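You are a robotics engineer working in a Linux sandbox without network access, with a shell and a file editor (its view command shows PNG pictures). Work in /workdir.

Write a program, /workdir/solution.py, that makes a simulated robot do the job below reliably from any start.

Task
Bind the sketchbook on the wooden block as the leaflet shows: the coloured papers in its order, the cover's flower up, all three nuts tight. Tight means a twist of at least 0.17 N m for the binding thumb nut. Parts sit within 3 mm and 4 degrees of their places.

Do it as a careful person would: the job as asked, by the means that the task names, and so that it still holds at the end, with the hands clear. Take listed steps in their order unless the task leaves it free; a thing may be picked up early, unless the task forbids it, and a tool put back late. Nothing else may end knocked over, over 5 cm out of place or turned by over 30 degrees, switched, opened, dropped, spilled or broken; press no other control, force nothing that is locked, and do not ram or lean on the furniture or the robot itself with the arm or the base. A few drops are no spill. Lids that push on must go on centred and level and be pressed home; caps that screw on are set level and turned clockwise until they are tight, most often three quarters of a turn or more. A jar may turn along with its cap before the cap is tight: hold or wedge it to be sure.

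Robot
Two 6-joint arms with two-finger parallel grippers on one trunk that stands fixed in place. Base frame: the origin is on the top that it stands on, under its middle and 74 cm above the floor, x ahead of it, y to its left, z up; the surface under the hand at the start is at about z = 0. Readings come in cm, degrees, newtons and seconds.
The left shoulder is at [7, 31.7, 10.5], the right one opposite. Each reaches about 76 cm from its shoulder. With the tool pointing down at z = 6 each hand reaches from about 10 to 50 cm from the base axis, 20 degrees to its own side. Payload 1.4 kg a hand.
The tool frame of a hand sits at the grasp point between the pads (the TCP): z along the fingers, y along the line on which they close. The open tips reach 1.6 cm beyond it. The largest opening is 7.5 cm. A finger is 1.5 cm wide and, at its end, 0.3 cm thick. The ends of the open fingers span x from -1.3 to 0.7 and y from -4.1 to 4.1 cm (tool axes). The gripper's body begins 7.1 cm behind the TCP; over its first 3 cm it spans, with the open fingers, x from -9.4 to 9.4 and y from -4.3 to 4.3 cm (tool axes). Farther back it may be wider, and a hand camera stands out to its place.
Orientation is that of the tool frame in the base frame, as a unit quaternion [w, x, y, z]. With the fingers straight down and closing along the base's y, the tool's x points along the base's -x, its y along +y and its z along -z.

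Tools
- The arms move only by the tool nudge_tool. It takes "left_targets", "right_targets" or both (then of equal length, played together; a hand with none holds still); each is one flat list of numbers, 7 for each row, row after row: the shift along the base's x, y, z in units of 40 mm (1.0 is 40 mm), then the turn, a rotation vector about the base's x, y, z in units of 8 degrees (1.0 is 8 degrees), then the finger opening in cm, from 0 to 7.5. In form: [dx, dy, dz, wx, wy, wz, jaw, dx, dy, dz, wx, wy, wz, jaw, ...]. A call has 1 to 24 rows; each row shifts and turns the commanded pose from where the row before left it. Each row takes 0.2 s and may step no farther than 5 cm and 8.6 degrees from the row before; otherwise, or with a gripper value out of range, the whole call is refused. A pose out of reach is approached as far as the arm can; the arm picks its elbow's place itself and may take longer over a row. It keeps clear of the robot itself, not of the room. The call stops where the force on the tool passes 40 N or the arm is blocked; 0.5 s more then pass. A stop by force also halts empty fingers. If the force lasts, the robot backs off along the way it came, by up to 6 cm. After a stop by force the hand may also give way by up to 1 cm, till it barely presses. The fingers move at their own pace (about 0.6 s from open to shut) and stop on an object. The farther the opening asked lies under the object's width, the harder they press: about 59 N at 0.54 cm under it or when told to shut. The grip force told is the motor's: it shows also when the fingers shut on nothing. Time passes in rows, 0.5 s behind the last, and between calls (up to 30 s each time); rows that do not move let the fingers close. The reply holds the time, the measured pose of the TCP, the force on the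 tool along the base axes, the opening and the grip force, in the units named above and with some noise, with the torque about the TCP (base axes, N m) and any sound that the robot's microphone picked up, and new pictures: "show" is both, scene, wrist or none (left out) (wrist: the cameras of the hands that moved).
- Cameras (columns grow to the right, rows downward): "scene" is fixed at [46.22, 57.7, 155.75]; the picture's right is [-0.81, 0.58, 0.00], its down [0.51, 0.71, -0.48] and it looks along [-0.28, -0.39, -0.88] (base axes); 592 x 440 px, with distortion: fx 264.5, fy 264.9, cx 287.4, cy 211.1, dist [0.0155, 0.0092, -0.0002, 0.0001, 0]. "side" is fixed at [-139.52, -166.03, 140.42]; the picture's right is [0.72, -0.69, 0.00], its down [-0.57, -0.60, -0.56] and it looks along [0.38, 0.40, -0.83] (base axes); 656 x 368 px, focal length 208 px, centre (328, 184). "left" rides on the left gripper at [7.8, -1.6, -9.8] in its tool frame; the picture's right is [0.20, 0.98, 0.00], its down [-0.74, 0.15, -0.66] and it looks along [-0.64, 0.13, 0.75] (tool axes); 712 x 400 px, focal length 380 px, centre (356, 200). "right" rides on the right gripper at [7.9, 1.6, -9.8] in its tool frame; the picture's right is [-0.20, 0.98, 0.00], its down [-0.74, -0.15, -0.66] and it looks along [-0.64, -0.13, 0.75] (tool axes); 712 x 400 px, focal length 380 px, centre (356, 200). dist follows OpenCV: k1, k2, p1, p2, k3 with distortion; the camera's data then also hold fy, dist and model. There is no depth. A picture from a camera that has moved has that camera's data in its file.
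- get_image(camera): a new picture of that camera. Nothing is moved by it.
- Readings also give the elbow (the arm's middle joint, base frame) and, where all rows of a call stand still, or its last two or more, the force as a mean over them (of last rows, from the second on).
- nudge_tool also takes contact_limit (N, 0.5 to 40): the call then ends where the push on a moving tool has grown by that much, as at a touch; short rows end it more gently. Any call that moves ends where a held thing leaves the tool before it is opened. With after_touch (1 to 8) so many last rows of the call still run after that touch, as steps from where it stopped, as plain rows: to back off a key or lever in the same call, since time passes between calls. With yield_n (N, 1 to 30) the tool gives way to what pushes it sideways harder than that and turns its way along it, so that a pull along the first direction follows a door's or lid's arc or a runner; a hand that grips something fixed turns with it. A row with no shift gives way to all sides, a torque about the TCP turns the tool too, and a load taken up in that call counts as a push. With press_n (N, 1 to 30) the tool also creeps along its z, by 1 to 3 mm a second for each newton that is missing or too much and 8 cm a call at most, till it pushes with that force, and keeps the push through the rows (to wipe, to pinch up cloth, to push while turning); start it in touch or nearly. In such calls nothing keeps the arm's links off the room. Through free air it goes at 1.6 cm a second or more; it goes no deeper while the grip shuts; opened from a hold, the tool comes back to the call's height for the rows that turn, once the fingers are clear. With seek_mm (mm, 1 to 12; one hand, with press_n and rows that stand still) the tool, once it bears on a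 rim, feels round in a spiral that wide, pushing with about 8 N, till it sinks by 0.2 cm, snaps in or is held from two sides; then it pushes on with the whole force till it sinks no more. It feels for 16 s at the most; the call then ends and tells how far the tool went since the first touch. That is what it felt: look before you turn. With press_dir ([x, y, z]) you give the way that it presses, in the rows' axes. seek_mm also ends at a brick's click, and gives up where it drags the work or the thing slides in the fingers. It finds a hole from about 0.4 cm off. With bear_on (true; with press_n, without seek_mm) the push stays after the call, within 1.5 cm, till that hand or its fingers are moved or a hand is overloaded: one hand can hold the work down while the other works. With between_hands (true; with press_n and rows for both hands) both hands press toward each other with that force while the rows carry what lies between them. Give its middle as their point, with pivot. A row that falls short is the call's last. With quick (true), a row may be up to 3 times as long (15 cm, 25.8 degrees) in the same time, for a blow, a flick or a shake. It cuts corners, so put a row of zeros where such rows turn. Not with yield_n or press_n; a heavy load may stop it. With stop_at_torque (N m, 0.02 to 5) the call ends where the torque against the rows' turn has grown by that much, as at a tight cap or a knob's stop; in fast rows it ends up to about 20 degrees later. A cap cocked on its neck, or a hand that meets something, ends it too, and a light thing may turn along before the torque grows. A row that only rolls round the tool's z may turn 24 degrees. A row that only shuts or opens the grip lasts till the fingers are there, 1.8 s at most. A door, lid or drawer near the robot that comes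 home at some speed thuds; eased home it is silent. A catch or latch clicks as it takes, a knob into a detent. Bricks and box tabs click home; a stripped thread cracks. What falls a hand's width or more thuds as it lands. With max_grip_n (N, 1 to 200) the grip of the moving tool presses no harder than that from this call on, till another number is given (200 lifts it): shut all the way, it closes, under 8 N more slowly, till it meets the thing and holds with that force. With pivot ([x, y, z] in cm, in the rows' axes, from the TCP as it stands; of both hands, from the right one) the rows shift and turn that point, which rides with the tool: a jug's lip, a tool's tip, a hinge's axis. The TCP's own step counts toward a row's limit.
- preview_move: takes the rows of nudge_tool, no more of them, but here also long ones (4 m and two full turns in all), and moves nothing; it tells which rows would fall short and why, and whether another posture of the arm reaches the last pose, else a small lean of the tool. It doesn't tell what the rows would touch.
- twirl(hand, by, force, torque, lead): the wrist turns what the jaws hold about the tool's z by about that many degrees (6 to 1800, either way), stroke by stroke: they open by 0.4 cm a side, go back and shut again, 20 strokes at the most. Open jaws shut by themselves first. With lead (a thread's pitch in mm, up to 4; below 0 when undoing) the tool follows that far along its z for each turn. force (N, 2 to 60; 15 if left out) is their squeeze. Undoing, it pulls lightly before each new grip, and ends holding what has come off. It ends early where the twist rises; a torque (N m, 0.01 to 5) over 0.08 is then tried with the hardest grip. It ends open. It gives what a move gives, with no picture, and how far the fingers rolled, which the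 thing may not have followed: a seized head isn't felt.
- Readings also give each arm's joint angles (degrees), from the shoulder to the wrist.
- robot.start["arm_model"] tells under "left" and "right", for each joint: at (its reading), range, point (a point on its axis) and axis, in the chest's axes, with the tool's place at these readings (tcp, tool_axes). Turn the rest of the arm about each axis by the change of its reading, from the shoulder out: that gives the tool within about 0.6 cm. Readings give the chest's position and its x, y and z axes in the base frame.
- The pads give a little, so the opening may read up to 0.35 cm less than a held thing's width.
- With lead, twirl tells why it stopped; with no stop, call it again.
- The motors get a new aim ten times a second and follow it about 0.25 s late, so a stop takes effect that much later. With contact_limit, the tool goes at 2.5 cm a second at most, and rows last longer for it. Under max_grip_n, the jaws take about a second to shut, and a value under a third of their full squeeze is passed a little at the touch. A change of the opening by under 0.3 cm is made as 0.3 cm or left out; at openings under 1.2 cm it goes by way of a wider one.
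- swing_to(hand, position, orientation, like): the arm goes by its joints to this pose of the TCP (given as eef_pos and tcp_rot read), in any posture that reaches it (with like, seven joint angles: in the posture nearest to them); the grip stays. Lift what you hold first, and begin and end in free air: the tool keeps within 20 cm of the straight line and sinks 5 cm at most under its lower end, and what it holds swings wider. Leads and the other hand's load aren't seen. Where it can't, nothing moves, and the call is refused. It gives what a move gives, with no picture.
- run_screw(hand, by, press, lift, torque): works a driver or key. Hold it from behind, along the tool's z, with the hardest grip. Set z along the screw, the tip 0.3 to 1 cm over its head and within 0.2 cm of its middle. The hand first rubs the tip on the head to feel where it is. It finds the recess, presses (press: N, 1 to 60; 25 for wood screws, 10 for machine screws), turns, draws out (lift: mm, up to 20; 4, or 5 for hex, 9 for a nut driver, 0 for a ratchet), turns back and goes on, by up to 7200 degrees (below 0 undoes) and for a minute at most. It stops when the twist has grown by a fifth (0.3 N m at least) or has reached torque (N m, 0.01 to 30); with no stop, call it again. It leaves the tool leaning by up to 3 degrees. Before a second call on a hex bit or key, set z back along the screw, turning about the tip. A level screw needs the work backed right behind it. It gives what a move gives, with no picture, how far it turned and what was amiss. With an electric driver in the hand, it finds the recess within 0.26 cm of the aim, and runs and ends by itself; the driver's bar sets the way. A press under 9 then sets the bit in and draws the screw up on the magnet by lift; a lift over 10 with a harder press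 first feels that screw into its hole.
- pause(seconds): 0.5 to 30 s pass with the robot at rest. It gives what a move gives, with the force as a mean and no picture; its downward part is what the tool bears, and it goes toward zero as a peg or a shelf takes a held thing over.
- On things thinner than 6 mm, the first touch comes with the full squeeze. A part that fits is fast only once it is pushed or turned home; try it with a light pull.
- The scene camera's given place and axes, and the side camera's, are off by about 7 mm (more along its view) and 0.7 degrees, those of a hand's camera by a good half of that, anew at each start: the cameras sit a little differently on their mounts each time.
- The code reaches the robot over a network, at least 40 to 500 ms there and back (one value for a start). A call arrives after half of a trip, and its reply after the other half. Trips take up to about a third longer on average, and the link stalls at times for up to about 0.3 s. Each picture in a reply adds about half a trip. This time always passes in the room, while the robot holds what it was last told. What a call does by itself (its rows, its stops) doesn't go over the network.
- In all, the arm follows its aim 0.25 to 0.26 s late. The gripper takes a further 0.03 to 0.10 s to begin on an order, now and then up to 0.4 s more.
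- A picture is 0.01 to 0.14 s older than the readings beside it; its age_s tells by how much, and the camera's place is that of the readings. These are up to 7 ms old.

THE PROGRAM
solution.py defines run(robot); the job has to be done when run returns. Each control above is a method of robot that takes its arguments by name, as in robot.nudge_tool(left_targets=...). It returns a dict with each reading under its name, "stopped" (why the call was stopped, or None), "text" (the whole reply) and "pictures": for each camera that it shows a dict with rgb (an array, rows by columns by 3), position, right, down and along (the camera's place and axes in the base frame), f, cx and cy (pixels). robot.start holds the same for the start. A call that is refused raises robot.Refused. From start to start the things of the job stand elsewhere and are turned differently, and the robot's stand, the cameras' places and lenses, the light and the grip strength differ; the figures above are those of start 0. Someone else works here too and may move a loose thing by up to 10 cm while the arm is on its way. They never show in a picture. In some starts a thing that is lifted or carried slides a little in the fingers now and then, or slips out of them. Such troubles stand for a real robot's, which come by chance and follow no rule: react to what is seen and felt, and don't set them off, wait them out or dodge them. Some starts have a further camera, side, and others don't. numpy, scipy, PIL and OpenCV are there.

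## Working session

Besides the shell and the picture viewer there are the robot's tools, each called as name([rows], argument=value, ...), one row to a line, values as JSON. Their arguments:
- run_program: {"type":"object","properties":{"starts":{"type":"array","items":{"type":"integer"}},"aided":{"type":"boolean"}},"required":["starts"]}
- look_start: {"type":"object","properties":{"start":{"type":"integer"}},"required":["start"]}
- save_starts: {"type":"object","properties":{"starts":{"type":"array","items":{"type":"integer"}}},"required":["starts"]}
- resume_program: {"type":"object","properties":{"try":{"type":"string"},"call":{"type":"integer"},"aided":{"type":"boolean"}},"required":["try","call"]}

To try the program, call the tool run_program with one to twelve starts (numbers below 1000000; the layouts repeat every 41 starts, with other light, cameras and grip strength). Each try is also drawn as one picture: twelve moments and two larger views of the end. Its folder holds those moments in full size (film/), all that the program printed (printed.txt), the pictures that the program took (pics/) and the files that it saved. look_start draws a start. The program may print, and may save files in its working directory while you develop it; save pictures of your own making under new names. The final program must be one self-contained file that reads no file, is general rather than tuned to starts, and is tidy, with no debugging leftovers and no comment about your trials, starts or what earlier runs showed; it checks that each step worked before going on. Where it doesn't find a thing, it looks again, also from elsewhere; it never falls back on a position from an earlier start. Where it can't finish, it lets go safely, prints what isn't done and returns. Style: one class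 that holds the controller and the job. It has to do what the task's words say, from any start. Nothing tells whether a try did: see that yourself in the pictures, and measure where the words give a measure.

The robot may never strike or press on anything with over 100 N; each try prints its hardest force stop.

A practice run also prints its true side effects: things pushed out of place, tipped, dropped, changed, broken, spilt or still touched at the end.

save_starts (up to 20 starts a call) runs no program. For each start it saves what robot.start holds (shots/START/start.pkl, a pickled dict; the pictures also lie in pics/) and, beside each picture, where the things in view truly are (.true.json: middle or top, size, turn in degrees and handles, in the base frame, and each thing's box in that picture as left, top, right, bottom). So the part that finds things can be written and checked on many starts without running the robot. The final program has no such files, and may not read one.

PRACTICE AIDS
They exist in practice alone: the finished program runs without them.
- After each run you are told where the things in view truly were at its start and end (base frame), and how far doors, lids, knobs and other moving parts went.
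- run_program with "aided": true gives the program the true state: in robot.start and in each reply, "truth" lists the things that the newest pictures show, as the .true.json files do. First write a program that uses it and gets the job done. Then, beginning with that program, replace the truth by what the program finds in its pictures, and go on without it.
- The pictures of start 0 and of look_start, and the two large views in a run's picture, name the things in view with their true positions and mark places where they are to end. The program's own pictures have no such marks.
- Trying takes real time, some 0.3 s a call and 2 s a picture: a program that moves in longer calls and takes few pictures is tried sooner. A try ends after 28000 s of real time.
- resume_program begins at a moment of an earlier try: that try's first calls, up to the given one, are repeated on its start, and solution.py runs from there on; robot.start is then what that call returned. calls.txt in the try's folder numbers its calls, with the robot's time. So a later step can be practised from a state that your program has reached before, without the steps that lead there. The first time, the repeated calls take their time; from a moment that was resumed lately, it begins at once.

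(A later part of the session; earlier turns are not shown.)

```bash
cd /workdir && cat src/e_job.py
```

```text
    # What the hands hold.

    def hold_at(self, hand, goal):
        """The TCP's pose that puts what the hand holds at the goal."""
        return goal @ inverse(self.held[hand][1])

    def note_held(self, hand, pose):
        self.held[hand] = (self.held[hand][0], inverse(self.tool(hand)) @ pose)

    def take(self, hand, name):
        self.held[hand] = (name, inverse(self.tool(hand)) @ self.pose_of(name))
        self.held_width[hand] = self.state[hand + "_width"]
        self.poses.pop(name, None)

    def let_go(self, hand, opening, lands=None):
        name = self.held[hand][0]
        self.poses[name] = self.pose_of(name) if lands is None else lands
        del self.held[hand]
        self.jaws(hand, opening)

    def lose(self, hand):
        name = self.held[hand][0]
        self.last_seen[name] = self.pose_of(name)
        del self.held[hand]
        return self.Failed("the %s slipped out of the %s hand" % (name, hand))

    def forget(self, name):
        if name in self.poses:
            self.last_seen[name] = self.poses.pop(name)

    # Getting to know the table.

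    def survey_left(self):
        """Finds the board and the loose parts, and calibrates the left arm on the board."""
        with suppress(self.Short):
            self.lift(LEFT, 4, pace=1.5)
        views = []
        for posture in SURVEY[LEFT]:
            self.swing(LEFT, posture)
            views.append(self.look(LEFT))
        if len(self.sightings[LEFT]) < 4:
            raise self.Failed("the left camera did not find the board")
        self.sort_sheets([view for view in views if view.located])
        self.detect(["bar"], views)
        self.detect(NUTS, views)
        self.park(LEFT)
        self.prior[RIGHT][:2] = carry(motion(self.model[LEFT][:6]), np.subtract(FOOT[RIGHT], FOOT[LEFT]))[:2]
        self.prior[RIGHT][5] = self.model[LEFT][5]
        self.doubt[RIGHT][:2] = 2.5
        self.model[RIGHT] = self.prior[RIGHT].copy()
        self.covariance[RIGHT] = np.diag(self.doubt[RIGHT] ** 2)

    def survey_right(self):
        """Calibrates the right arm on the board."""
        with suppress(self.Short):
            self.step(RIGHT, np.array([-2.0, 0, 3.0, 0, 0, 0]))
        for posture in SURVEY[RIGHT]:
            self.swing(RIGHT, posture)
            self.look(RIGHT)
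        self.park(RIGHT)
        if len(self.sightings[RIGHT]) < 3:
            raise self.Failed("the right camera did not find the board")

    def sort_sheets(self, views):
        """Tells by their colours which cover or paper stands in which slot."""
        scene, tints = self.scene(), []
        for name, slot in self.slots.items():
            points = carry(slot, np.vstack([sheet_points(1) + [0, 0, side * thickness(name) / 2] for side in (-1, 1)]))
            colours = np.vstack([lookup(view.image, project(view, points))[
                in_sight(view, points) & ~hidden(scene, view.camera[:3, 3], points)] for view in views])
            if len(colours) < 30:
                raise self.Failed("the racks were not seen well enough")
            tints.append(tint(colours))
        thick = [[thickness(name)] for name in ORDER]
        misfit = cdist(list(TINTS.values()), tints - np.mean(tints, 0)) + 99 * cdist(thick, thick)
        self.slots = {name: self.slots[ORDER[k]] for name, k in zip(ORDER, linear_sum_assignment(misfit)[1])}
        self.poses.update(self.slots)

    def candidates(self, name, shape, views, ways, spots):
        """The resting poses that best match the edges in the views, well apart from each other."""
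        scene, found = self.scene([name]), []
        spots = spots[distances(scene[1:], spots + [0, 0, 1]) > 0.5]
        spots = spots[distances(KEEP_OUT[1:], spots + [0, 0, 1]) > 1.8]
        visible = [in_sight(view, spots + [0, 0, 1]) for view in views]
        for view, seen in zip(views, visible):
            seen[seen] = ~hidden(scene[1:], view.camera[:3, 3], spots[seen] + [0, 0, 1])
        for way in ways:
            points, directions = outline(shape, carry(inverse(way), [0.0, 0, 40]), 1.5)
            poses = np.tile(way, (len(spots), 1, 1))
            poses[:, :3, 3] += spots
            total = np.zeros(len(spots))
            for view, seen in zip(views, visible):
                score = edge_score(view, poses[seen], points, directions, 4 if name in NUTS else 8)
                total[seen] += np.maximum(score / len(points) - 0.15, 0)
            found += [(total[k], poses[k]) for k in np.argsort(-total)[:300] if total[k] > 0]
        return apart([pose for _, pose in sorted(found, key=lambda option: -option[0])], 8)

    def detect(self, names, views):
        """Searches the views for parts of one kind and notes where they are."""
        name, views, fits = names[0], [view for view in views if view.located], []
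        if name in NUTS:
            shape, share, points = NUT_FROM_AFAR, 0.78, 20
            fit_near = partial(self.sight_nut, along=(0.2, 0.2, 0.1), tilt=8)
        else:
            shape, share, points = self.shapes[name], 0.75, 60
            fit_near = partial(self.sight, doubt=spread(0.5, (5, 5, 3)), tries=1000, step=0.5)
        fresh = [unexplained(view, self.scene()) for view in views]
        for ways, spots in resting_ways(name):
            for pose in self.candidates(name, shape, fresh, ways, spots):
                near = [view for view in views if in_sight(view, pose[None, :3, 3])[0]]
                fit = near and fit_near(near, name, shape=shape, expected=pose)
                if (fit and fit.share > share and fit.matched > points * min(len(views), 3)
                        and (name not in NUTS or max(abs(slant(view, fit.pose) - 90) for view in near) > 12)):
                    fits.append(fit)
            if fits and name not in NUTS:
                break
        for fit in sorted(fits, key=lambda fit: -fit.share):
            missing = [name for name in names if name not in self.poses]
            known = [self.poses[name][:3, 3] for name in NUTS if name in self.poses]
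            if missing and (name not in NUTS or all(norm(fit.pose[:3, 3] - other) > 1.5 for other in known)):
                level = shift(*fit.pose[:3, 3]) @ turn(x=0 if fit.pose[2, 2] > 0 else 180)
                self.poses[missing[0]] = level if name in NUTS and abs(fit.pose[2, 2]) > 0.978 else fit.pose

    def detect_sheet(self, name, views):
        """Searches the views for a sheet that has left its slot and may lean on other things in any way."""
        scene = self.scene()
        poses = search_anywhere([unexplained(view, scene) for view in views], sheet_shape(0),
                                fallen_sheets(self.last_seen[name][:3, 3], self.random))
        fits = [self.sight(views, name, spread(0.8, 6), expected=pose, tries=2000, step=0.5) for pose in poses]
        fits.append(self.sight(views, name, spread((0.5, 2, 0.1), (0.3, 1.5, 3)), expected=self.slots[name],
                               tries=2000, step=0.5))
        fits = [fit for fit in fits if fit.share > 0.77 and fit.matched > 100
                and (distances(scene, carry(fit.pose, sheet_points(1))) < 0).mean() < 0.25]
        if fits:
            self.poses[name] = max(fits, key=lambda fit: fit.share * fit.matched).pose
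            self.tumbled.add(name)

    def outlooks(self, place):
        """Postures from which the left camera sees a place from a few sides."""
        tilts, spins = self.random.uniform(-DEG, DEG, (2, 800, 1)) * [[[0, 0, 0, 32, 0, 0]], [[0, 0, 0, 0, 0, 180]]]
        cameras = (shift(*place) @ motion(self.random.permutation(spins)) @ motion(tilts) @ motion(spins)
                   @ DOWN @ shift(0, 0, -36) @ turn(x=-13))
        joints, chosen = self.solve(LEFT, cameras @ inverse(MOUNT[LEFT])), []
        for k in np.flatnonzero(supple(joints) & (joint_room(joints) > 10)):
            if (len(chosen) < 3 and all(norm(cameras[k, :3, 3] - cameras[other, :3, 3]) > 12 for other in chosen)
                    and self.clearance(LEFT, joints[k:k + 1]) > 4):
                chosen.append(k)
        return list(joints[chosen])

    def find(self, name):
        """Looks for a part from several sides of where it was last, and then all round."""
        def remoteness(posture):
            local = carry(inverse(self.true_camera(LEFT, self.model[LEFT], np.array(posture, float))), place)
            return norm(local[:2] * [1, 1.8]) / max(local[2], 1)

        views, detect = [], partial(self.detect_sheet, name) if name in ORDER else partial(self.detect, [name])
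        guess = self.random.uniform((-22, -32), (4, 40))
        place = np.r_[self.last_seen[name][:2, 3] if name in self.last_seen else guess, 3]
        self.jaws(LEFT, WIDEST)
        self.park(RIGHT)
        self.trim[LEFT] = np.eye(4)
        for posture in self.outlooks(place) + sorted(SURVEY[LEFT], key=remoteness):
            if self.clearance(LEFT, np.array([posture], float)) > 1:
                with suppress(self.Failed):
                    self.swing(LEFT, posture)
                views.append(self.look(LEFT))
                if len(views) in ((4, 6, 9) if name in ORDER else (2, 3, 5, 9)):
                    detect(views)
                if name in self.poses:
                    return
        detect(views)
        if name not in self.poses:
            raise self.Failed("the %s was not found" % name)

    # Picking things up from above with the left hand.

    def roomiest(self, options, opening, goals=lambda choice: [], without=(), extra=(), shut=None, wanted=0.55):
        """Of (cost, TCP pose, choice) options, the choice that the left hand can come down on with most room."""
        best, chosen, things = -99, None, self.scene(without) + list(extra)
        within_reach = joint_room(self.solve(LEFT, np.reshape([tool for _, tool, _ in options], (-1, 4, 4)))) > 2
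        for cost, tool, choice in sorted(compress(options, within_reach), key=lambda option: option[0]):
            if -cost < best:
                break
            tools = [tool, shift(0, 0, 0.5) @ tool, tool @ shift(0, 0, -2.5), tool @ shift(0, 0, -APPROACH),
                     shift(0, 0, 4) @ tool]
            joints = self.solve(LEFT, tools + goals(choice))
            room = joint_room(joints).min()
            if room > 2:
                free = self.clearance(LEFT, joints[:5], opening, without=without, extra=extra)
                if shut and free.min() > -0.2:
                    free = np.append(free, self.clearance(LEFT, joints[5:6], shut, without=without) - 0.1)
                between = carry(tool, [(0, -1, 0.8), (0, 1, 0.8), (1, 0, 0.8)])
                blind = np.mean([hidden(things, (pose @ MOUNT[LEFT])[:3, 3], between) for pose in tools[2:4]])
                score = (min(room - 8, 0) / 4 + min(room - 40, 0) / 100 + 4 * min(free[1:].min() - wanted, 0)
                         - 4 * blind - cost)
                if free.min() > -0.08 and score > best and not self.meets_itself(joints[[3, 2, 1, 4]], opening):
                    best, chosen = score, choice
        return chosen

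    def vary(self, name):
        """A random cost that grows with the misses, so that another grasp is tried."""
        return self.random.uniform(0, self.misses[name])

    def choose_grasp(self, name, grasps, goals=(), without=(), extra=()):
        """The part's pose, turned in its symmetry, and a grasp that can both fetch it and put it at the goals."""
        poses = [self.poses[name] @ turn(z=yaw) for yaw in LOOSE[name].turns]
        options = [(cost + self.vary(name), pose @ grasp, (pose, grasp)) for cost, grasp in grasps for pose in poses]
        if name in NUTS:
            options = [option for option in options if abs(option[1][2, 1]) < 0.3 and option[1][2, 2] < -0.45]
        return self.roomiest(options, LOOSE[name].opening, lambda choice: [goal @ choice[1] for goal in goals],
                             without=(name, *without), extra=extra, wanted=0.55 + self.misses[name] / 4)

    def still_there(self, name):
        """Looks at a part that is about to be grasped, unless something hides it; tells if it lies as expected."""
        view, expected = self.look(LEFT), self.poses[name]
        if len(seen_edges(view, self.shapes[name], expected, self.scene([name]), 0.2)[0]) < 30:
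            return True
        if name in NUTS:
            fit = self.sight_nut([view], name, (0.3, 0.3, 0.1), 0.3, tries=1500, step=0.2)
            # A nut's distance is poorly seen, but it cannot lie deeper than what bears it.
            sunk = NUT_HEIGHT / 2 - 0.05 - distances(GROUND, fit.pose[None, :3, 3])[0]
            ray = view.camera[:3, 3] - fit.pose[:3, 3]
            fit.pose[:3, 3] += max(sunk, 0) * ray / ray[2]
        else:
            fit = self.sight([view], name, spread((0.3, 0.3, 0.1), (1, 1, 2)), tries=1500, step=0.2)
        if fit.share < 0.6 or fit.matched < 15:
            self.forget(name)
            return False
        self.poses[name] = fit.pose
        return fit.pose[:3, 2] @ expected[:3, 2] > 0

    def grasp(self, name, grasp):
        """Takes a part where it lies; looks twice on the way, as it may have been moved."""
        part = LOOSE[name]
        self.misses[name] += 1
        self.jaws(LEFT, part.opening)
        self.travel(LEFT, self.poses[name] @ grasp @ shift(0, 0, -APPROACH))
        for back in (2.2, 0):
            if not self.still_there(name):
                break
            self.line(LEFT, self.poses[name] @ grasp @ shift(0, 0, -back), pace=0.8, within=0.07 + back / 20,
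                      contact_limit=12)
        else:
            if part.width - 0.45 < self.jaws(LEFT, 0, max_grip_n=part.force) < part.width + 0.3:
                self.misses[name] = 0
                self.take(LEFT, name)
                self.lift(LEFT, 4)
                return True
            self.jaws(LEFT, part.opening)
            self.forget(name)
        self.back_off(LEFT, 3)
        return False

    def fetch(self, name, goals=()):
        """Takes a part so that it can be put at the goals; one that lies awkwardly is first moved."""
        for _ in range(8):
            if LEFT in self.held and self.held[LEFT][1][2, 2] < -0.8:
                return
            if LEFT in self.held:
                self.put_down()
            if name not in self.poses:
                self.find(name)
            choice = self.choose_grasp(name, LOOSE[name].fitting, goals)
            if choice and choice[0][2, 2] > 0.96:
                self.poses[name] = choice[0]
                self.grasp(name, choice[1])
            elif not self.set_aside(name):
                self.forget(name)
                raise self.Failed("there is no way to grasp the " + name)
        raise self.Failed("the %s could not be picked up" % name)

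    def set_aside(self, name):
        """Moves a part to a free place on the board; tells whether there was a way to."""
        choice = self.choose_grasp(name, LOOSE[name].moving)
        if choice is None:
            return name in NUTS and self.shove(name)
< truncated lines 278-560 >
..., -1.5) @ turn(y=23)
            taking = self.solve(taker, places[:, None] @ np.array([grasp, grasp @ shift(0, 0, -5), view]))
            joints = np.concatenate([giving, taking], 1)
            room = np.where(supple(joints), joint_room(joints), 0).min(1)
            for k in np.argsort(-room)[:min(20, (room > 8).sum())]:
                sheet = placed(places[k], self.shapes[name])
                if (self.clearance(taker, taking[k], SHEET_OPENING, None, [name], sheet, giving[k, 0]).min() > 0.8
                        and self.clearance(giver, giving[k], SHEET_OPENING, None, [name], (), taking[k, 0]).min() > 0.8
                        and self.clearance(giver, giving[k, :1], 0, (name, inverse(hold)), facing=PARKED[taker]) > 2):
                    return places[k], grasp, view
        return None

    def plan_pass(self, name, giver):
        """The other hand takes its usual grasp if it can, and else one from which the giver can take its own."""
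        taker, hold = OTHER[giver], inverse(self.held[giver][1])
        plan = (self.meeting(name, giver, hold, SHEET_GRASP[taker], HANDOVER[None])
                or self.meeting(name, giver, hold, SHEET_GRASP[taker]))
        if plan:
            return plan
        for grasp in self.random.permutation([grasp for cost, grasp, _ in EDGE_PINCHES if cost < 0.35])[:120]:
            option = self.meeting(name, giver, hold, grasp)
            if option and self.meeting(name, taker, grasp, SHEET_GRASP[giver]):
                return option
            plan = plan or option
        if not plan:
            raise self.Failed("the hands cannot meet at the " + name)
        return plan

    def pass_sheet(self, name):
        """The free hand looks at the sheet in the other hand and takes it over."""
        (giver, (_, in_hand)), = self.held.items()
        taker = OTHER[giver]
        if name != "front cover" and inverse(in_hand)[1, 3] * SHEET_GRASP[giver][1, 3] < 0:
            self.held[giver] = (name, in_hand @ turn(x=180))
        self.jaws(taker, SHEET_OPENING)
        self.park(taker)
        place, grasp, view = self.plan_pass(name, giver)
        self.travel(giver, self.hold_at(giver, place), pace=2.5)
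        self.travel(taker, self.pose_of(name) @ view, within=1)
        view = self.look(taker)
        pose = self.sight_widely(view, name, spread(0.6, 3), spread(1, (4, 4, 20)), 0.5, step=0.25)
        self.note_held(giver, right_way_round(view, name, pose) if name in self.tumbled else pose)
        self.tumbled.discard(name)
        if not close(place, self.pose_of(name), 3, 15):
            return
        self.travel(taker, pose @ grasp @ shift(0, 0, -5))
        self.line(taker, pose @ grasp, pace=1, within=0.2)
        if self.jaws(taker, 0, max_grip_n=200) < thickness(name) / 3:
            self.jaws(taker, SHEET_OPENING)
            self.back_off(taker, 5)
            raise self.Failed("the %s hand missed the %s" % (taker, name))
        self.take(taker, name)
        hold = inverse(self.held.pop(giver)[1])
        self.jaws(giver, SHEET_OPENING)
        self.step(giver, gap(pose @ hold, pose @ off_sheet(hold)))

    def fetch_sheet(self, name):
        """Gets a sheet into the right hand, by the edge that will overhang the block."""
        if RIGHT in self.held:
            self.travel(RIGHT, self.hold_at(RIGHT, HANDOVER), pace=2.5)
        elif LEFT not in self.held:
            self.draw_sheet(name)
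        for _ in range(8):
            if RIGHT in self.held and close(np.eye(4), self.held[RIGHT][1] @ SHEET_GRASP[RIGHT], 2, 15):
                return
            self.pass_sheet(name)
        raise self.Failed("the %s did not get into the right hand" % name)

    def watch_sheet(self, name, along, about_):
        shape = self.shapes[name] + holes(SHEET_HOLES, thickness(name))
        return self.sight_widely(self.snap(LEFT), name, spread(along, about_), spread(1, 6), 0.45, shape, 0.25)

    def thread_sheet(self, name, stack):
        """The right hand slips the sheet over the posts while the left camera watches from above."""
        self.watch_posts()
        bar, thick = self.poses["bar"], thickness(name)
        tips = carry(bar, [0, 0, POST_TOP])[2]
        drop = np.clip(tips - 1 - thick - stack, 0.2, 1.2)
        tilt = np.arcsin((1.55 - drop) / (SHEET_WIDTH / 2 + SHEET_HOLES)) / DEG
        closely = partial(self.watch_sheet, name, 0.15, 0.7)

        def over(posts, height, lean=tilt):
            return shift(0, 0, height + thick / 2 - posts[2, 3]) @ posts @ turn(y=lean) @ shift(-SHEET_HOLES, 0, 0)

        self.travel(RIGHT, self.hold_at(RIGHT, over(bar, tips + 3)), pace=2.5)
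        self.align(RIGHT, over(bar, tips + 1.2), partial(self.watch_sheet, name, 0.6, 3), 0.3)
        self.align(RIGHT, over(bar, tips + 0.35), closely, 0.07)
        self.slip_in(RIGHT, over(bar, tips - 0.8), closely, [(SHEET_HOLES, 0, -thick / 2)], tips - 0.25)
        for height in np.linspace(tips - 0.8, stack + drop, int((tips - 0.8 - stack - drop) / 1.2) + 2)[1:]:
            self.line(RIGHT, self.hold_at(RIGHT, over(SEAT, height)), pace=0.3, corrections=0)
            self.note_held(RIGHT, closely())
        self.threaded.append(name)
        self.under_sheet = True
        self.let_go(RIGHT, thick + 0.7, over(SEAT, stack, 0))

    def leave_sheet(self):
        """Draws the right fingers out sideways from a sheet on the posts, and raises them."""
        for ahead in (0, 0.4, 0.8):
            inside = carry(self.tool(RIGHT), [0.7, 0, FINGERTIP])[1] + SHEET_LENGTH / 2
            with suppress(self.Short):
                self.step(RIGHT, np.array([ahead, -inside - 0.9, 0, 0, 0, 0]), pace=0.6)
                break
        else:
            raise self.Failed("the right hand did not get out from under the sheet")
        self.under_sheet = False
        self.lift(RIGHT, 4)

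    def lay_sheet(self, name):
        stack = BLOCK_TOP + sum(thickness(below) for below in ORDER[:ORDER.index(name)])
        if name not in self.threaded:
            self.fetch_sheet(name)
            self.thread_sheet(name, stack)
        if self.under_sheet:
            self.leave_sheet()
        self.park(RIGHT)
        pose, top = self.watch_sheet(name, (0.15, 0.15, 0.2), (0.5, 1.5, 0.5)), stack + thickness(name)
        if carry(pose, [SHEET_HOLES, 0, thickness(name) / 2])[2] > top + 0.5:
            self.poses[name] = pose
            self.tamp(top)
            raise self.Failed("the %s had not slid down" % name)
        del self.poses[name]
        self.poses["stack"] = shift(pose[0, 3], pose[1, 3], (BLOCK_TOP + top) / 2) @ turn(z=heading(pose))
        self.shapes["stack"] = sheet_shape(top - BLOCK_TOP)

    def tamp(self, top):
        """Pushes whatever hangs on the posts down with the shut left fingers."""
        self.jaws(LEFT, 0.3)
        for y in (-PITCH / 2, PITCH / 2):
            above = shift(GROOVE_X, y, STACK_TOP + 2.5) @ pinch(0, 10, 0)
            self.travel(LEFT, above)
            self.lift(LEFT, top - STACK_TOP - 2.7, pace=0.3, contact_limit=10)
            self.line(LEFT, above)
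        self.watch_posts()

    # The spine strip.

    def lay_strip(self):
        if "strip" not in self.threaded:
            self.thread_strip()
        fit = self.sight([self.watch_posts()], "strip", spread((0.1, 0.1, 0.15), 0.5))
        if fit.share < 0.6:
            self.threaded.remove("strip")
            self.forget("strip")
            raise self.Failed("the strip does not lie on the cover")
        self.poses["strip"] = fit.pose

    def thread_strip(self):
        if LEFT not in self.held:
            self.watch_posts()
        bar = self.poses["bar"]
        tips = carry(bar, [0, 0, POST_TOP])[2]

        def over(height):
            return shift(0, 0, height + STRIP_THICK / 2 - bar[2, 3]) @ bar @ turn(y=-4)

        closely = partial(self.watch_held, 0.1, 0.5)
        self.fetch("strip", [over(STACK_TOP), over(tips + 2)])
        self.travel(LEFT, self.hold_at(LEFT, over(tips + 2)), pace=2.5)
        self.align(LEFT, over(tips + 1), partial(self.watch_held, 0.3, 2), 0.2)
        self.align(LEFT, over(tips + 0.3), closely, 0.07)
        self.slip_in(LEFT, over(STACK_TOP + 0.2), closely, [(0, 0, -STRIP_THICK / 2)], tips - 0.25)
        self.threaded.append("strip")
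        self.let_go(LEFT, 3.2, over(STACK_TOP) @ turn(y=4))
        self.back_off(LEFT, 3)

    # The nuts.

    def start_nut(self, name, post):
        """Sets a nut on a post's tip and gives it a first turn."""
        on_tip = shift(GROOVE_X, post, BLOCK_TOP + POST_TOP + NUT_HEIGHT / 2) @ turn(z=NUT_START)
        self.fetch(name, [on_tip @ shift(0, 0, 2), on_tip @ turn(z=STROKE_END - NUT_START)])
        self.watch_posts()
        tip = carry(self.poses["bar"], [0, post, POST_TOP])
        on_tip[:3, 3] = tip + [0, 0, NUT_HEIGHT / 2]
        self.travel(LEFT, self.hold_at(LEFT, shift(0, 0, 2) @ on_tip), pace=2.5)
        self.align(LEFT, shift(0, 0, 1) @ on_tip, partial(self.watch_held, 0.15, 1), 0.2, 0)
        closely = partial(self.watch_held, 0.08, 0.3)
        self.align(LEFT, shift(0, 0, 0.4) @ on_tip, closely, 0.06, 0)
        self.slip_in(LEFT, shift(0, 0, -0.5) @ on_tip, closely, [(0, 0, -NUT_HEIGHT / 2)], tip[2] - 0.12)
        tool, self.poses[name] = self.tool(LEFT), shift(0, 0, -0.35) @ on_tip
        del self.held[LEFT]
        self.through(LEFT, [about(tip, [0, 0, 0, 0, 0, yaw * DEG]) @ tool
                            for yaw in np.linspace(0, STROKE_END - NUT_START, 14)], press_n=2, press_dir=[0, 0, -1])
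        self.jaws(LEFT, NUT_OPENING)
        fit = self.sight([self.look(LEFT)], name, spread(0.15, (2, 2, 0.01)), tries=1500, step=0.12)
        self.poses[name] = fit.pose
        rest = gap(on_tip, fit.pose)
        if fit.share < 0.55 or norm(rest[:2]) > 0.3 or rest[2] > -0.05 or norm(rest[3:5]) > 8 * DEG:
            if fit.share < 0.55:
                self.forget(name)
            raise self.Failed("the %s did not take to its post" % name)
        self.poses[name] = shift(*fit.pose[:2, 3], NUT_SEAT + 0.2)

    def on_nut(self, name, yaw):
        """The TCP's pose for turning a nut that sits on its post."""
        return shift(*self.poses[name][:3, 3]) @ turn(z=yaw) @ NUT_GRASP

    def turn_nut(self, name, start, end, **options):
        """Swings the hand about the nut's axis from one heading to another."""
        yaws = np.linspace(start, end, int(abs(end - start) / 8) + 2)
        return self.through(LEFT, [self.on_nut(name, yaw) for yaw in yaws], **options)

    def regrip(self, name, force):
        """Swings the open fingers back, high enough to clear the strip's edges, and shuts them on the nut."""
        self.jaws(LEFT, NUT_OPENING)
        yaw = heading(self.tool(LEFT) @ inverse(NUT_GRASP))
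        if norm(gap(self.tool(LEFT), self.on_nut(name, yaw))[:3]) > 2:
            yaw = 0
            self.travel(LEFT, self.on_nut(name, yaw) @ shift(0, 0, -2.5))
            fit = self.sight([self.look(LEFT)], name, spread(0.15, (2, 2, 0.01)), tries=1500, step=0.12)
            if fit.share > 0.7:
                self.poses[name][:2, 3] = fit.pose[:2, 3]
        self.line(LEFT, shift(0, 0, 0.6) @ self.on_nut(name, yaw), pace=0.6, within=0.35, corrections=1)
        self.turn_nut(name, yaw, STROKE_START)
        self.line(LEFT, self.on_nut(name, STROKE_START), pace=0.4, within=0.1, corrections=2)
        if self.jaws(LEFT, 0, max_grip_n=force) < 1.9:
            self.release_nut()
            raise self.Failed("the fingers missed the " + name)

    def release_nut(self):
        self.jaws(LEFT, NUT_OPENING)
        self.back_off(LEFT, 3)

    def run_down(self, name):
        """Turns a nut stroke by stroke until it begins to press the stack."""
        for _ in range(18):
            self.regrip(name, LOOSE[name].force)
            if not self.turn_nut(name, STROKE_START, STROKE_END, stop_at_torque=0.12):
                self.poses[name][2, 3] = NUT_SEAT + 0.05
                return self.release_nut()
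        raise self.Failed("the %s does not run down" % name)

    def tighten(self, name):
        """Turns a nut on in small steps until it is hard on its seat, well beyond the twist that is asked for."""
        for twist in (0.55, 0.55, 0.55, 0.55, 0.45, 0.35):
            self.regrip(name, 50)
            for yaw in range(STROKE_START, STROKE_END, -7):
                self.turn_nut(name, yaw, yaw - 7)
                if self.state["left_ft_torque"][2] > twist:
                    return self.release_nut()
        raise self.Failed("the %s does not come tight" % name)

    # The whole job.

    def steps(self):
        steps = [("survey", self.survey_left), ("survey", self.survey_right), ("post bar", self.seat_bar),
                 ("clearing the nuts", self.clear_nuts)]
        steps += [(name, partial(self.lay_sheet, name)) for name in ORDER] + [("spine strip", self.lay_strip)]
        for name, post in zip(NUTS, POSTS):
            steps += [(name, partial(self.start_nut, name, post)),
                      ("running down " + name, partial(self.run_down, name))]
        return steps + [("tightening " + name, partial(self.tighten, name)) for name in NUTS]

    def recover(self):
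        """Opens empty fingers and raises a hand that is close to something."""
        for hand in [LEFT] if self.under_sheet else FOOT:
            if hand not in self.held and self.opening[hand] < 0.5:
                self.jaws(hand, self.state[hand + "_width"] + 1)
            if not self.parked(hand) and self.clearance(hand, self.joints(hand)[None], load=self.held.get(hand)) < 1:
                with suppress(self.Short):
                    self.lift(hand, 3.5)

    def attempt(self, step):
        for tries_left in range(7, -1, -1):
            try:
                return step()
            except self.Failed as trouble:
                print("Trouble: %s." % trouble)
                self.recover()
                if not tries_left:
                    raise

    def withdraw(self):
        """Lowers whatever is still held on to what lies below, and takes the hands away."""
        for hand in (RIGHT, LEFT):
            with suppress(self.Failed, self.robot.Refused):
                if hand in self.held:
                    for _ in range(4):
                        self.lift(hand, -max(self.clearance(hand, self.joints(hand)[None], load=self.held[hand])[0], 0))
                    self.let_go(hand, self.state[hand + "_width"] + 1)
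                    self.back_off(hand, 4)
                elif hand == RIGHT and self.under_sheet:
                    self.leave_sheet()
                self.park(hand)

    def work(self):
        steps = self.steps()
        try:
            while steps:
                self.attempt(steps[0][1])
                del steps[0]
        except (self.Failed, self.robot.Refused) as trouble:
            print("Stopped, as %s. Not done: %s." % (trouble, ", ".join(title for title, _ in steps)))
        self.withdraw()


def run(robot):
    Binder(robot).work()
```

```bash
cd /workdir && sed -n 275,562p src/e_job.py
```

```text
        choice = self.choose_grasp(name, LOOSE[name].moving)
        if choice is None:
            return name in NUTS and self.shove(name)
        self.poses[name] = choice[0]
        if self.grasp(name, choice[1]):
            self.put_down()
        return True

    def shove(self, name):
        """Pushes a nut that cannot be grasped to where there is more room; tells whether there was a way to."""
        place, options, foot = self.poses[name][:3, 3], [], motion(self.model[LEFT][:6])
        things = self.scene([name]) + placed(foot, ARM_BASE) + KEEP_OUT[1:]
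        for yaw, far in product(range(0, 360, 15), (5, 9)):
            ways = np.linspace(0, far, 4)[:, None] * np.r_[-turn(z=yaw)[:3, 0], 0, 0, 0]
            path = place + ways[:, :3]
            free = distances(things, path + [0, 0, 0.9])
            if free.min() > min(free[0], NUT_RADIUS) - 0.1 and path[-1, 1] < 40:
                room = min(distances(things[1:], path[-1:] + [0, 0, 3])[0], norm(path[-1, :2] - foot[:2, 3]) - 9)
                for side, lean in product((0, -12, 12, -24, 24, -32, 32, -38, 38), (0, 15)):
                    fork = turn(z=yaw) @ shift(2.3, 0, -0.2) @ turn(x=side) @ pinch(0, lean)
                    joints = self.solve(LEFT, motion(ways) @ shift(*place) @ fork)
                    if (joint_room(joints).min() > 3
                            and self.clearance(LEFT, joints, FORK_OPENING, without=[name]).min() > 0):
                        options.append((max(6 - room, 0) + abs(side) / 60 + self.vary(name), shift(*place) @ fork,
                                        (fork, motion(ways[-1]))))
        choice = options and self.roomiest(options, FORK_OPENING, without=[name])
        if not choice:
            return False
        fork, way = choice
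        self.misses[name] += 1
        self.jaws(LEFT, FORK_OPENING)
        self.travel(LEFT, shift(*place) @ fork @ shift(0, 0, -APPROACH))
        if self.still_there(name):
            start = shift(*self.poses[name][:3, 3]) @ fork
            self.line(LEFT, start, pace=0.8, contact_limit=10)
            self.line(LEFT, way @ start, pace=0.5, corrections=0, contact_limit=10)
            self.back_off(LEFT, 4)
            self.poses[name] = way @ self.poses[name]
        self.forget(name)
        return True

    def put_down(self):
        """Sets the part in the left hand on a free place, as nearly upright as the hand can lean."""
        def standing(lean):
            height = part.under * abs(np.cos(lean * DEG)) + part.half * abs(np.sin(lean * DEG))
            return shift(0, 0, BOARD_TOP + height) @ turn(y=lean)

        name, in_hand = self.held[LEFT]
        part, things, options = LOOSE[name], self.scene([name, "board"]) + board_shape()[1:], []
        room = distances(things, np.array([(x, y, 2) for x, y in SPARE_PLACES]))
        for k, lean, yaw in product(np.argsort(-room)[:4], set(part.leans), range(-180, 180, 20)):
            place = shift(*SPARE_PLACES[k], 0) @ turn(z=yaw)
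            goal = shift(0, 0, 0.1) @ place @ standing(lean)
            tool = goal @ inverse(in_hand)
            cost = abs(lean) / 10 + 5 * (1 + tool[2, 2]) + max(10 - room[k], 0) / 2
            if tool[2, 2] < -0.5:
                options.append((cost, tool, (goal, place @ standing(90 * int(lean / 80)))))
        choice = options and self.roomiest(options, part.opening, without=[name])
        if not choice:
            raise self.Failed("there is no free place for the " + name)
        self.travel(LEFT, self.hold_at(LEFT, shift(0, 0, 3) @ choice[0]), pace=2.5)
        self.note_held(LEFT, self.watch_held(0.2, 3))
        if self.line(LEFT, self.hold_at(LEFT, shift(0, 0, 0.5) @ choice[0]), pace=0.6, contact_limit=8):
            self.lift(LEFT, -0.55, pace=0.2, contact_limit=8)
        self.let_go(LEFT, part.opening, choice[1])
        self.back_off(LEFT, 4)
        if name in NUTS:
            fit = self.sight_nut([self.look(LEFT)], name, (0.6, 0.6, 0.05), 1, tries=3000)
        else:
            fit = self.sight([self.look(LEFT)], name, spread((0.6, 0.6, 0.05), (1, 1, 4)), tries=3000)
        self.poses[name] = fit.pose
        if fit.share < 0.6:
            self.forget(name)

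    def align(self, hand, goal, watch, within, lever=PITCH, rounds=6):
        """Brings what the hand holds to the goal; watch gives the pose at which it is seen."""
        for attempt in range(rounds + 1):
            pose = watch()
            self.note_held(hand, pose)
            rest = gap(pose, goal)
            off = np.abs(rest[:2]).max() + lever * abs(rest[5])
            if off < within and abs(rest[2]) < 0.15 or attempt == rounds or norm(rest[:2]) > 3:
                break
            way = self.way_to(hand, self.hold_at(hand, goal))
            self.step(hand, way * (1 if norm(rest[:3]) > 0.3 else 0.7), pace=0.6)
        if off > 0.6:
            raise self.Failed("the %s could not be lined up" % self.held[hand][0])

    def slip_in(self, hand, goal, watch, points, below):
        """Lowers a part until these points of it are below a height.

        A sheet that stays on the posts' tips is rubbed round on them; a stiff part is raised and aimed anew."""
        self.line(hand, self.hold_at(hand, goal), pace=0.2, corrections=0)
        for radius in (0.2, 0.35, 0.2, 0):
            pose = watch()
            self.note_held(hand, pose)
            if carry(pose, points)[:, 2].max() < below:
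                return
            aside = gap(pose, goal) * [1, 1, 0, 0, 0, 1]
            if radius and self.held[hand][0] in ORDER:
                angles = np.linspace(0, 2 * np.pi, 11)
                circle = np.vstack([(0, 0), radius * np.c_[np.cos(angles), np.sin(angles)], (0, 0)])
                self.step(hand, aside)
                self.play(hand, [np.r_[change, 0, 0, 0, 0] for change in np.diff(circle, axis=0)])
            elif radius:
                self.step(hand, aside + [0, 0, 0.9, 0, 0, 0], pace=0.4)
                self.lift(hand, -0.9, pace=0.2)
        raise self.Failed("the %s did not slip into its place" % self.held[hand][0])

    def sight_widely(self, view, name, doubt, wide, least, shape=None, step=0.2):
        """A part's pose; it is sought more widely where it is not plainly seen at the expected place."""
        fit = self.sight([view], name, doubt, shape, tries=2000, step=step)
        if fit.share < 0.7:
            pinched = [inverse(in_hand)[:3, 3] for held, in_hand in self.held.values() if held == name]
            wider = self.sight([view], name, wide, shape, tries=10000, step=step, pivot=sum(pinched, np.zeros(3)))
            fit = wider if wider.share > fit.share + 0.12 else fit
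        if fit.share < least:
            raise self.Failed("the %s is not seen where it should be" % name)
        return fit.pose

    def watch_held(self, along, about_):
        """Where the left camera sees the part in the left hand; it may have slid in the fingers."""
        name = self.held[LEFT][0]
        turns = np.array([1, 1, 0.01 if name in NUTS else 1])
        return self.sight_widely(self.look(LEFT), name, spread(along, about_ * turns), spread(0.4, 8 * turns), 0.45)

    def watch_posts(self):
        """Looks down on the block and notes where the posts' tips are."""
        self.travel(LEFT, WATCH @ inverse(MOUNT[LEFT]), pace=2.5 if LEFT in self.held else 3.5)
        if LEFT not in self.held:
            self.jaws(LEFT, WIDEST)
        view = self.look(LEFT)
        self.poses["bar"] = SEAT
        self.poses["bar"] = self.sight_widely(view, "bar", spread((0.12, 0.12, 0.01), (0.01, 0.01, 0.5)),
                                              spread((0.6, 0.15, 0.01), (0.01, 0.01, 1)), 0.4, TIPS, 0.06)
        return view

    # The post bar.

    def seat_bar(self):
        self.fetch("bar", [SEAT, shift(0, 0, 3) @ SEAT])
        self.travel(LEFT, self.hold_at(LEFT, shift(0, 0, 3) @ SEAT), pace=2.5)
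        self.align(LEFT, shift(0, 0, 1.5) @ SEAT, partial(self.watch_held, 0.3, 2), 0.15)
        closely = partial(self.watch_held, 0.1, 0.5)
        self.align(LEFT, shift(0, 0, 0.65) @ SEAT, closely, 0.06)
        self.slip_in(LEFT, shift(0, 0, -0.25) @ SEAT, closely, [(0, -PITCH, 0), (0, PITCH, 0)], SEAT[2, 3] + 0.22)
        self.let_go(LEFT, LOOSE["bar"].opening, SEAT)
        self.back_off(LEFT, 4)
        fit = self.sight([self.look(LEFT)], "bar", spread(0.2, 2), tries=1500)
        self.poses["bar"] = fit.pose
        rest = gap(SEAT, fit.pose)
        if fit.share < 0.55:
            self.forget("bar")
        if fit.share < 0.55 or norm(rest[:2]) > 0.3 or rest[2] > 0.2 or norm(rest[3:]) > 3 * DEG:
            raise self.Failed("the bar does not sit in its groove")

    def clear_nuts(self):
        """Moves the nuts that the finished stack would put out of reach."""
        for name in NUTS * 3:
            if name in self.poses and not self.choose_grasp(name, LOOSE[name].fitting, without=ORDER, extra=FINISHED):
                self.set_aside(name)
                if name not in self.poses:
                    self.find(name)

    # The covers and papers.

    def draw_sheet(self, name):
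        """The left hand takes a sheet: by its inner top corner in the rack, or where it can if it has fallen."""
        if name not in self.poses:
            self.find(name)
        opening = self.pinch_fallen(name) if name in self.tumbled else self.pinch_racked(name)
        if thickness(name) / 3 < self.jaws(LEFT, 0, max_grip_n=200) < 1:
            self.take(LEFT, name)
            way = self.way_up(self.pose_of(name))
            if self.through(LEFT, way, pace=1.2, contact_limit=9 + 3 * self.misses[name]):
                return
            self.line(LEFT, way[0], corrections=0, contact_limit=9)
            self.let_go(LEFT, opening)
        self.jaws(LEFT, opening)
        raise self.give_up(name)

    def give_up(self, name):
        self.back_off(LEFT, APPROACH)
        self.forget(name)
        self.misses[name] += 1
        return self.Failed("the left hand did not get the " + name)

    def resight(self, name, doubt, least):
        fit = self.sight([self.look(LEFT)], name, doubt)
        if fit.share < least:
            self.forget(name)
            raise self.Failed("the %s is not where it was" % name)
        self.poses[name] = fit.pose
        return fit.pose

    def pinch_racked(self, name):
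        """Brings the open fingers round the corner of a sheet in its slot; gives their opening."""
        above = self.poses[name] @ SHEET_GRASP[LEFT] @ shift(0, 0, -APPROACH)
        leaning = about(above[:3, 3], np.arange(13)[:, None] * [0, 0, 0, 0, -DEG, 0]) @ above
        self.jaws(LEFT, SHEET_OPENING)
        self.travel(LEFT, leaning[np.argmax(np.minimum(joint_room(self.solve(LEFT, leaning)), 10))])
        pose = self.resight(name, spread((0.02, 0.05, 0.15), (0.3, 1.5, 0.1)), 0.6)
        self.line(LEFT, pose @ SHEET_GRASP[LEFT], pace=1)
        return SHEET_OPENING

    def pinch_fallen(self, name):
        """Brings the open fingers round the edge of a fallen sheet, scooping it up if need be; gives their opening."""
        choice = self.choose_pinch(name)
        if choice is None:
            self.drag_sheet(name)
            self.find(name)
            choice = self.choose_pinch(name)
        if choice is None:
            self.forget(name)
            raise self.Failed("there is no way to grasp the " + name)
        opening, grasp, entry, rise = choice
        self.jaws(LEFT, opening)
        self.travel(LEFT, self.poses[name] @ entry @ shift(0, 0, -APPROACH))
        for back in (3.3, 0):
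            pose = self.resight(name, spread(0.15, 0.7), 0.65)
            if not self.line(LEFT, pose @ entry @ shift(0, 0, -back), pace=1, within=0.08, contact_limit=10):
                raise self.give_up(name)
        if not np.allclose(entry, grasp):
            self.poses[name] = pose @ rise
            if not self.line(LEFT, pose @ rise @ grasp, pace=0.4, corrections=0, contact_limit=12):
                raise self.give_up(name)
        return opening

    def drag_sheet(self, name):
        """Slides a sheet that lies flat on the board until it overhangs the board's near edge."""
        x, y, z = self.poses[name][:3, 3]
        way = np.array([-19.6 - x, np.clip(y, 20, 28) - y, 0, 0, 0, 0])
        tools = [shift(x, y, z + thickness(name) / 2) @ pinch(0, lean, yaw)
                 for lean in (0, 15) for yaw in range(0, 360, 20)]
        options = [(5 * tool[2, 2], tool, tool) for tool in tools]
        tool = self.roomiest(options, 2, lambda start: [motion(way) @ start], [name])
        if tool is not None and BOARD_TOP < z < 2.2 and x < -6 and y > -15:
            self.jaws(LEFT, 2)
            self.travel(LEFT, shift(0, 0, 3) @ tool)
            self.line(LEFT, shift(0, 0, 0.4) @ tool, pace=0.6)
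            self.play(LEFT, [np.zeros(6)] * 6, press_n=4, press_dir=[0, 0, -1])
            self.step(LEFT, way, pace=0.6, press_n=4, press_dir=[0, 0, -1])
            self.lift(LEFT, 4)
            self.poses[name] = motion(way) @ self.poses[name]
        self.forget(name)

    def choose_pinch(self, name):
        """For a fallen sheet: a jaw opening, a grasp, the way into it and how the sheet rises meanwhile."""
        pose, thick, things = self.poses[name], thickness(name), self.scene([name]) + GROUND
        for opening, pitches in ((2.2, (0,)), (1.4, (0,)), (SHEET_OPENING, (12, 21, 28)), (4, (35, 42, 50))):
            options, balls = [], hand_balls(LEFT, opening)
            for (cost, grasp, depth), pitch in product(EDGE_PINCHES, pitches):
                if pitch or depth > -0.5:
                    entry, swing = scoop(pose, grasp, depth, pitch, (opening - thick) / 2 - 0.25)
                    if (distances(self.shapes[name], carry(entry, balls[:, :3])) - balls[:, 3]).min() > 0:
                        options.append((cost + pitch / 20 + self.vary(name), pose @ entry,
                                        (grasp, entry, partial(raised, pose, grasp, swing, things))))
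            found = self.roomiest(options, opening, lambda choice: [pose @ choice[2]() @ choice[0]], [name], shut=thick)
            if found:
                return opening, found[0], found[1], found[2]()
        return None

    def way_up(self, sheet):
        """The left TCP's poses that lift a sheet above the rack, leaning it no more than the arm needs."""
        way, leans, foot = [self.tool(LEFT)], np.arange(41), np.r_[sheet[:2, 3], BOARD_TOP]
        for up in range(2, 17, 2):
            tools = shift(0, 0, up) @ about(foot, leans[:, None] * [0, 0, 0, 0, -DEG, 0]) @ way[0]
            joints = self.solve(LEFT, tools)
            room = joint_room(joints)
            best = np.argmin(leans + 3 * np.maximum(13 - room, 0) + 99 * (leans > 3 * up - 4))
            if room[best] > 1 and self.room_among([], LEFT, joints[[best]], 0, None, self.joints(RIGHT), True) > 1:
                way.append(tools[best])
                leans = leans[best:]
        return way

    def meeting(self, name, giver, hold, grasp, places=MEETINGS):
        """A place at which the other hand can see a held sheet and take it by the grasp, and its pose for seeing it."""
        taker = OTHER[giver]
        ours, theirs = hand_balls(giver, SHEET_OPENING), hand_balls(taker, SHEET_OPENING)
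        if (cdist(carry(hold, ours[:, :3]), carry(grasp, theirs[:, :3])) - ours[:, 3:] - theirs[:, 3]).min() < 0.8:
            return None
        giving = self.solve(giver, places[:, None] @ np.array([hold, off_sheet(hold)]))
        within_reach = joint_room(giving).min(1) > 8
        places, giving = places[within_reach], giving[within_reach]
        for side in (1, -1) if len(places) else ():
            view = grasp @ shift(1.1, 10 * side, -1.5) @ turn(y=23)
            taking = self.solve(taker, places[:, None] @ np.array([grasp, grasp @ shift(0, 0, -5), view]))
            joints = np.concatenate([giving, taking], 1)
```

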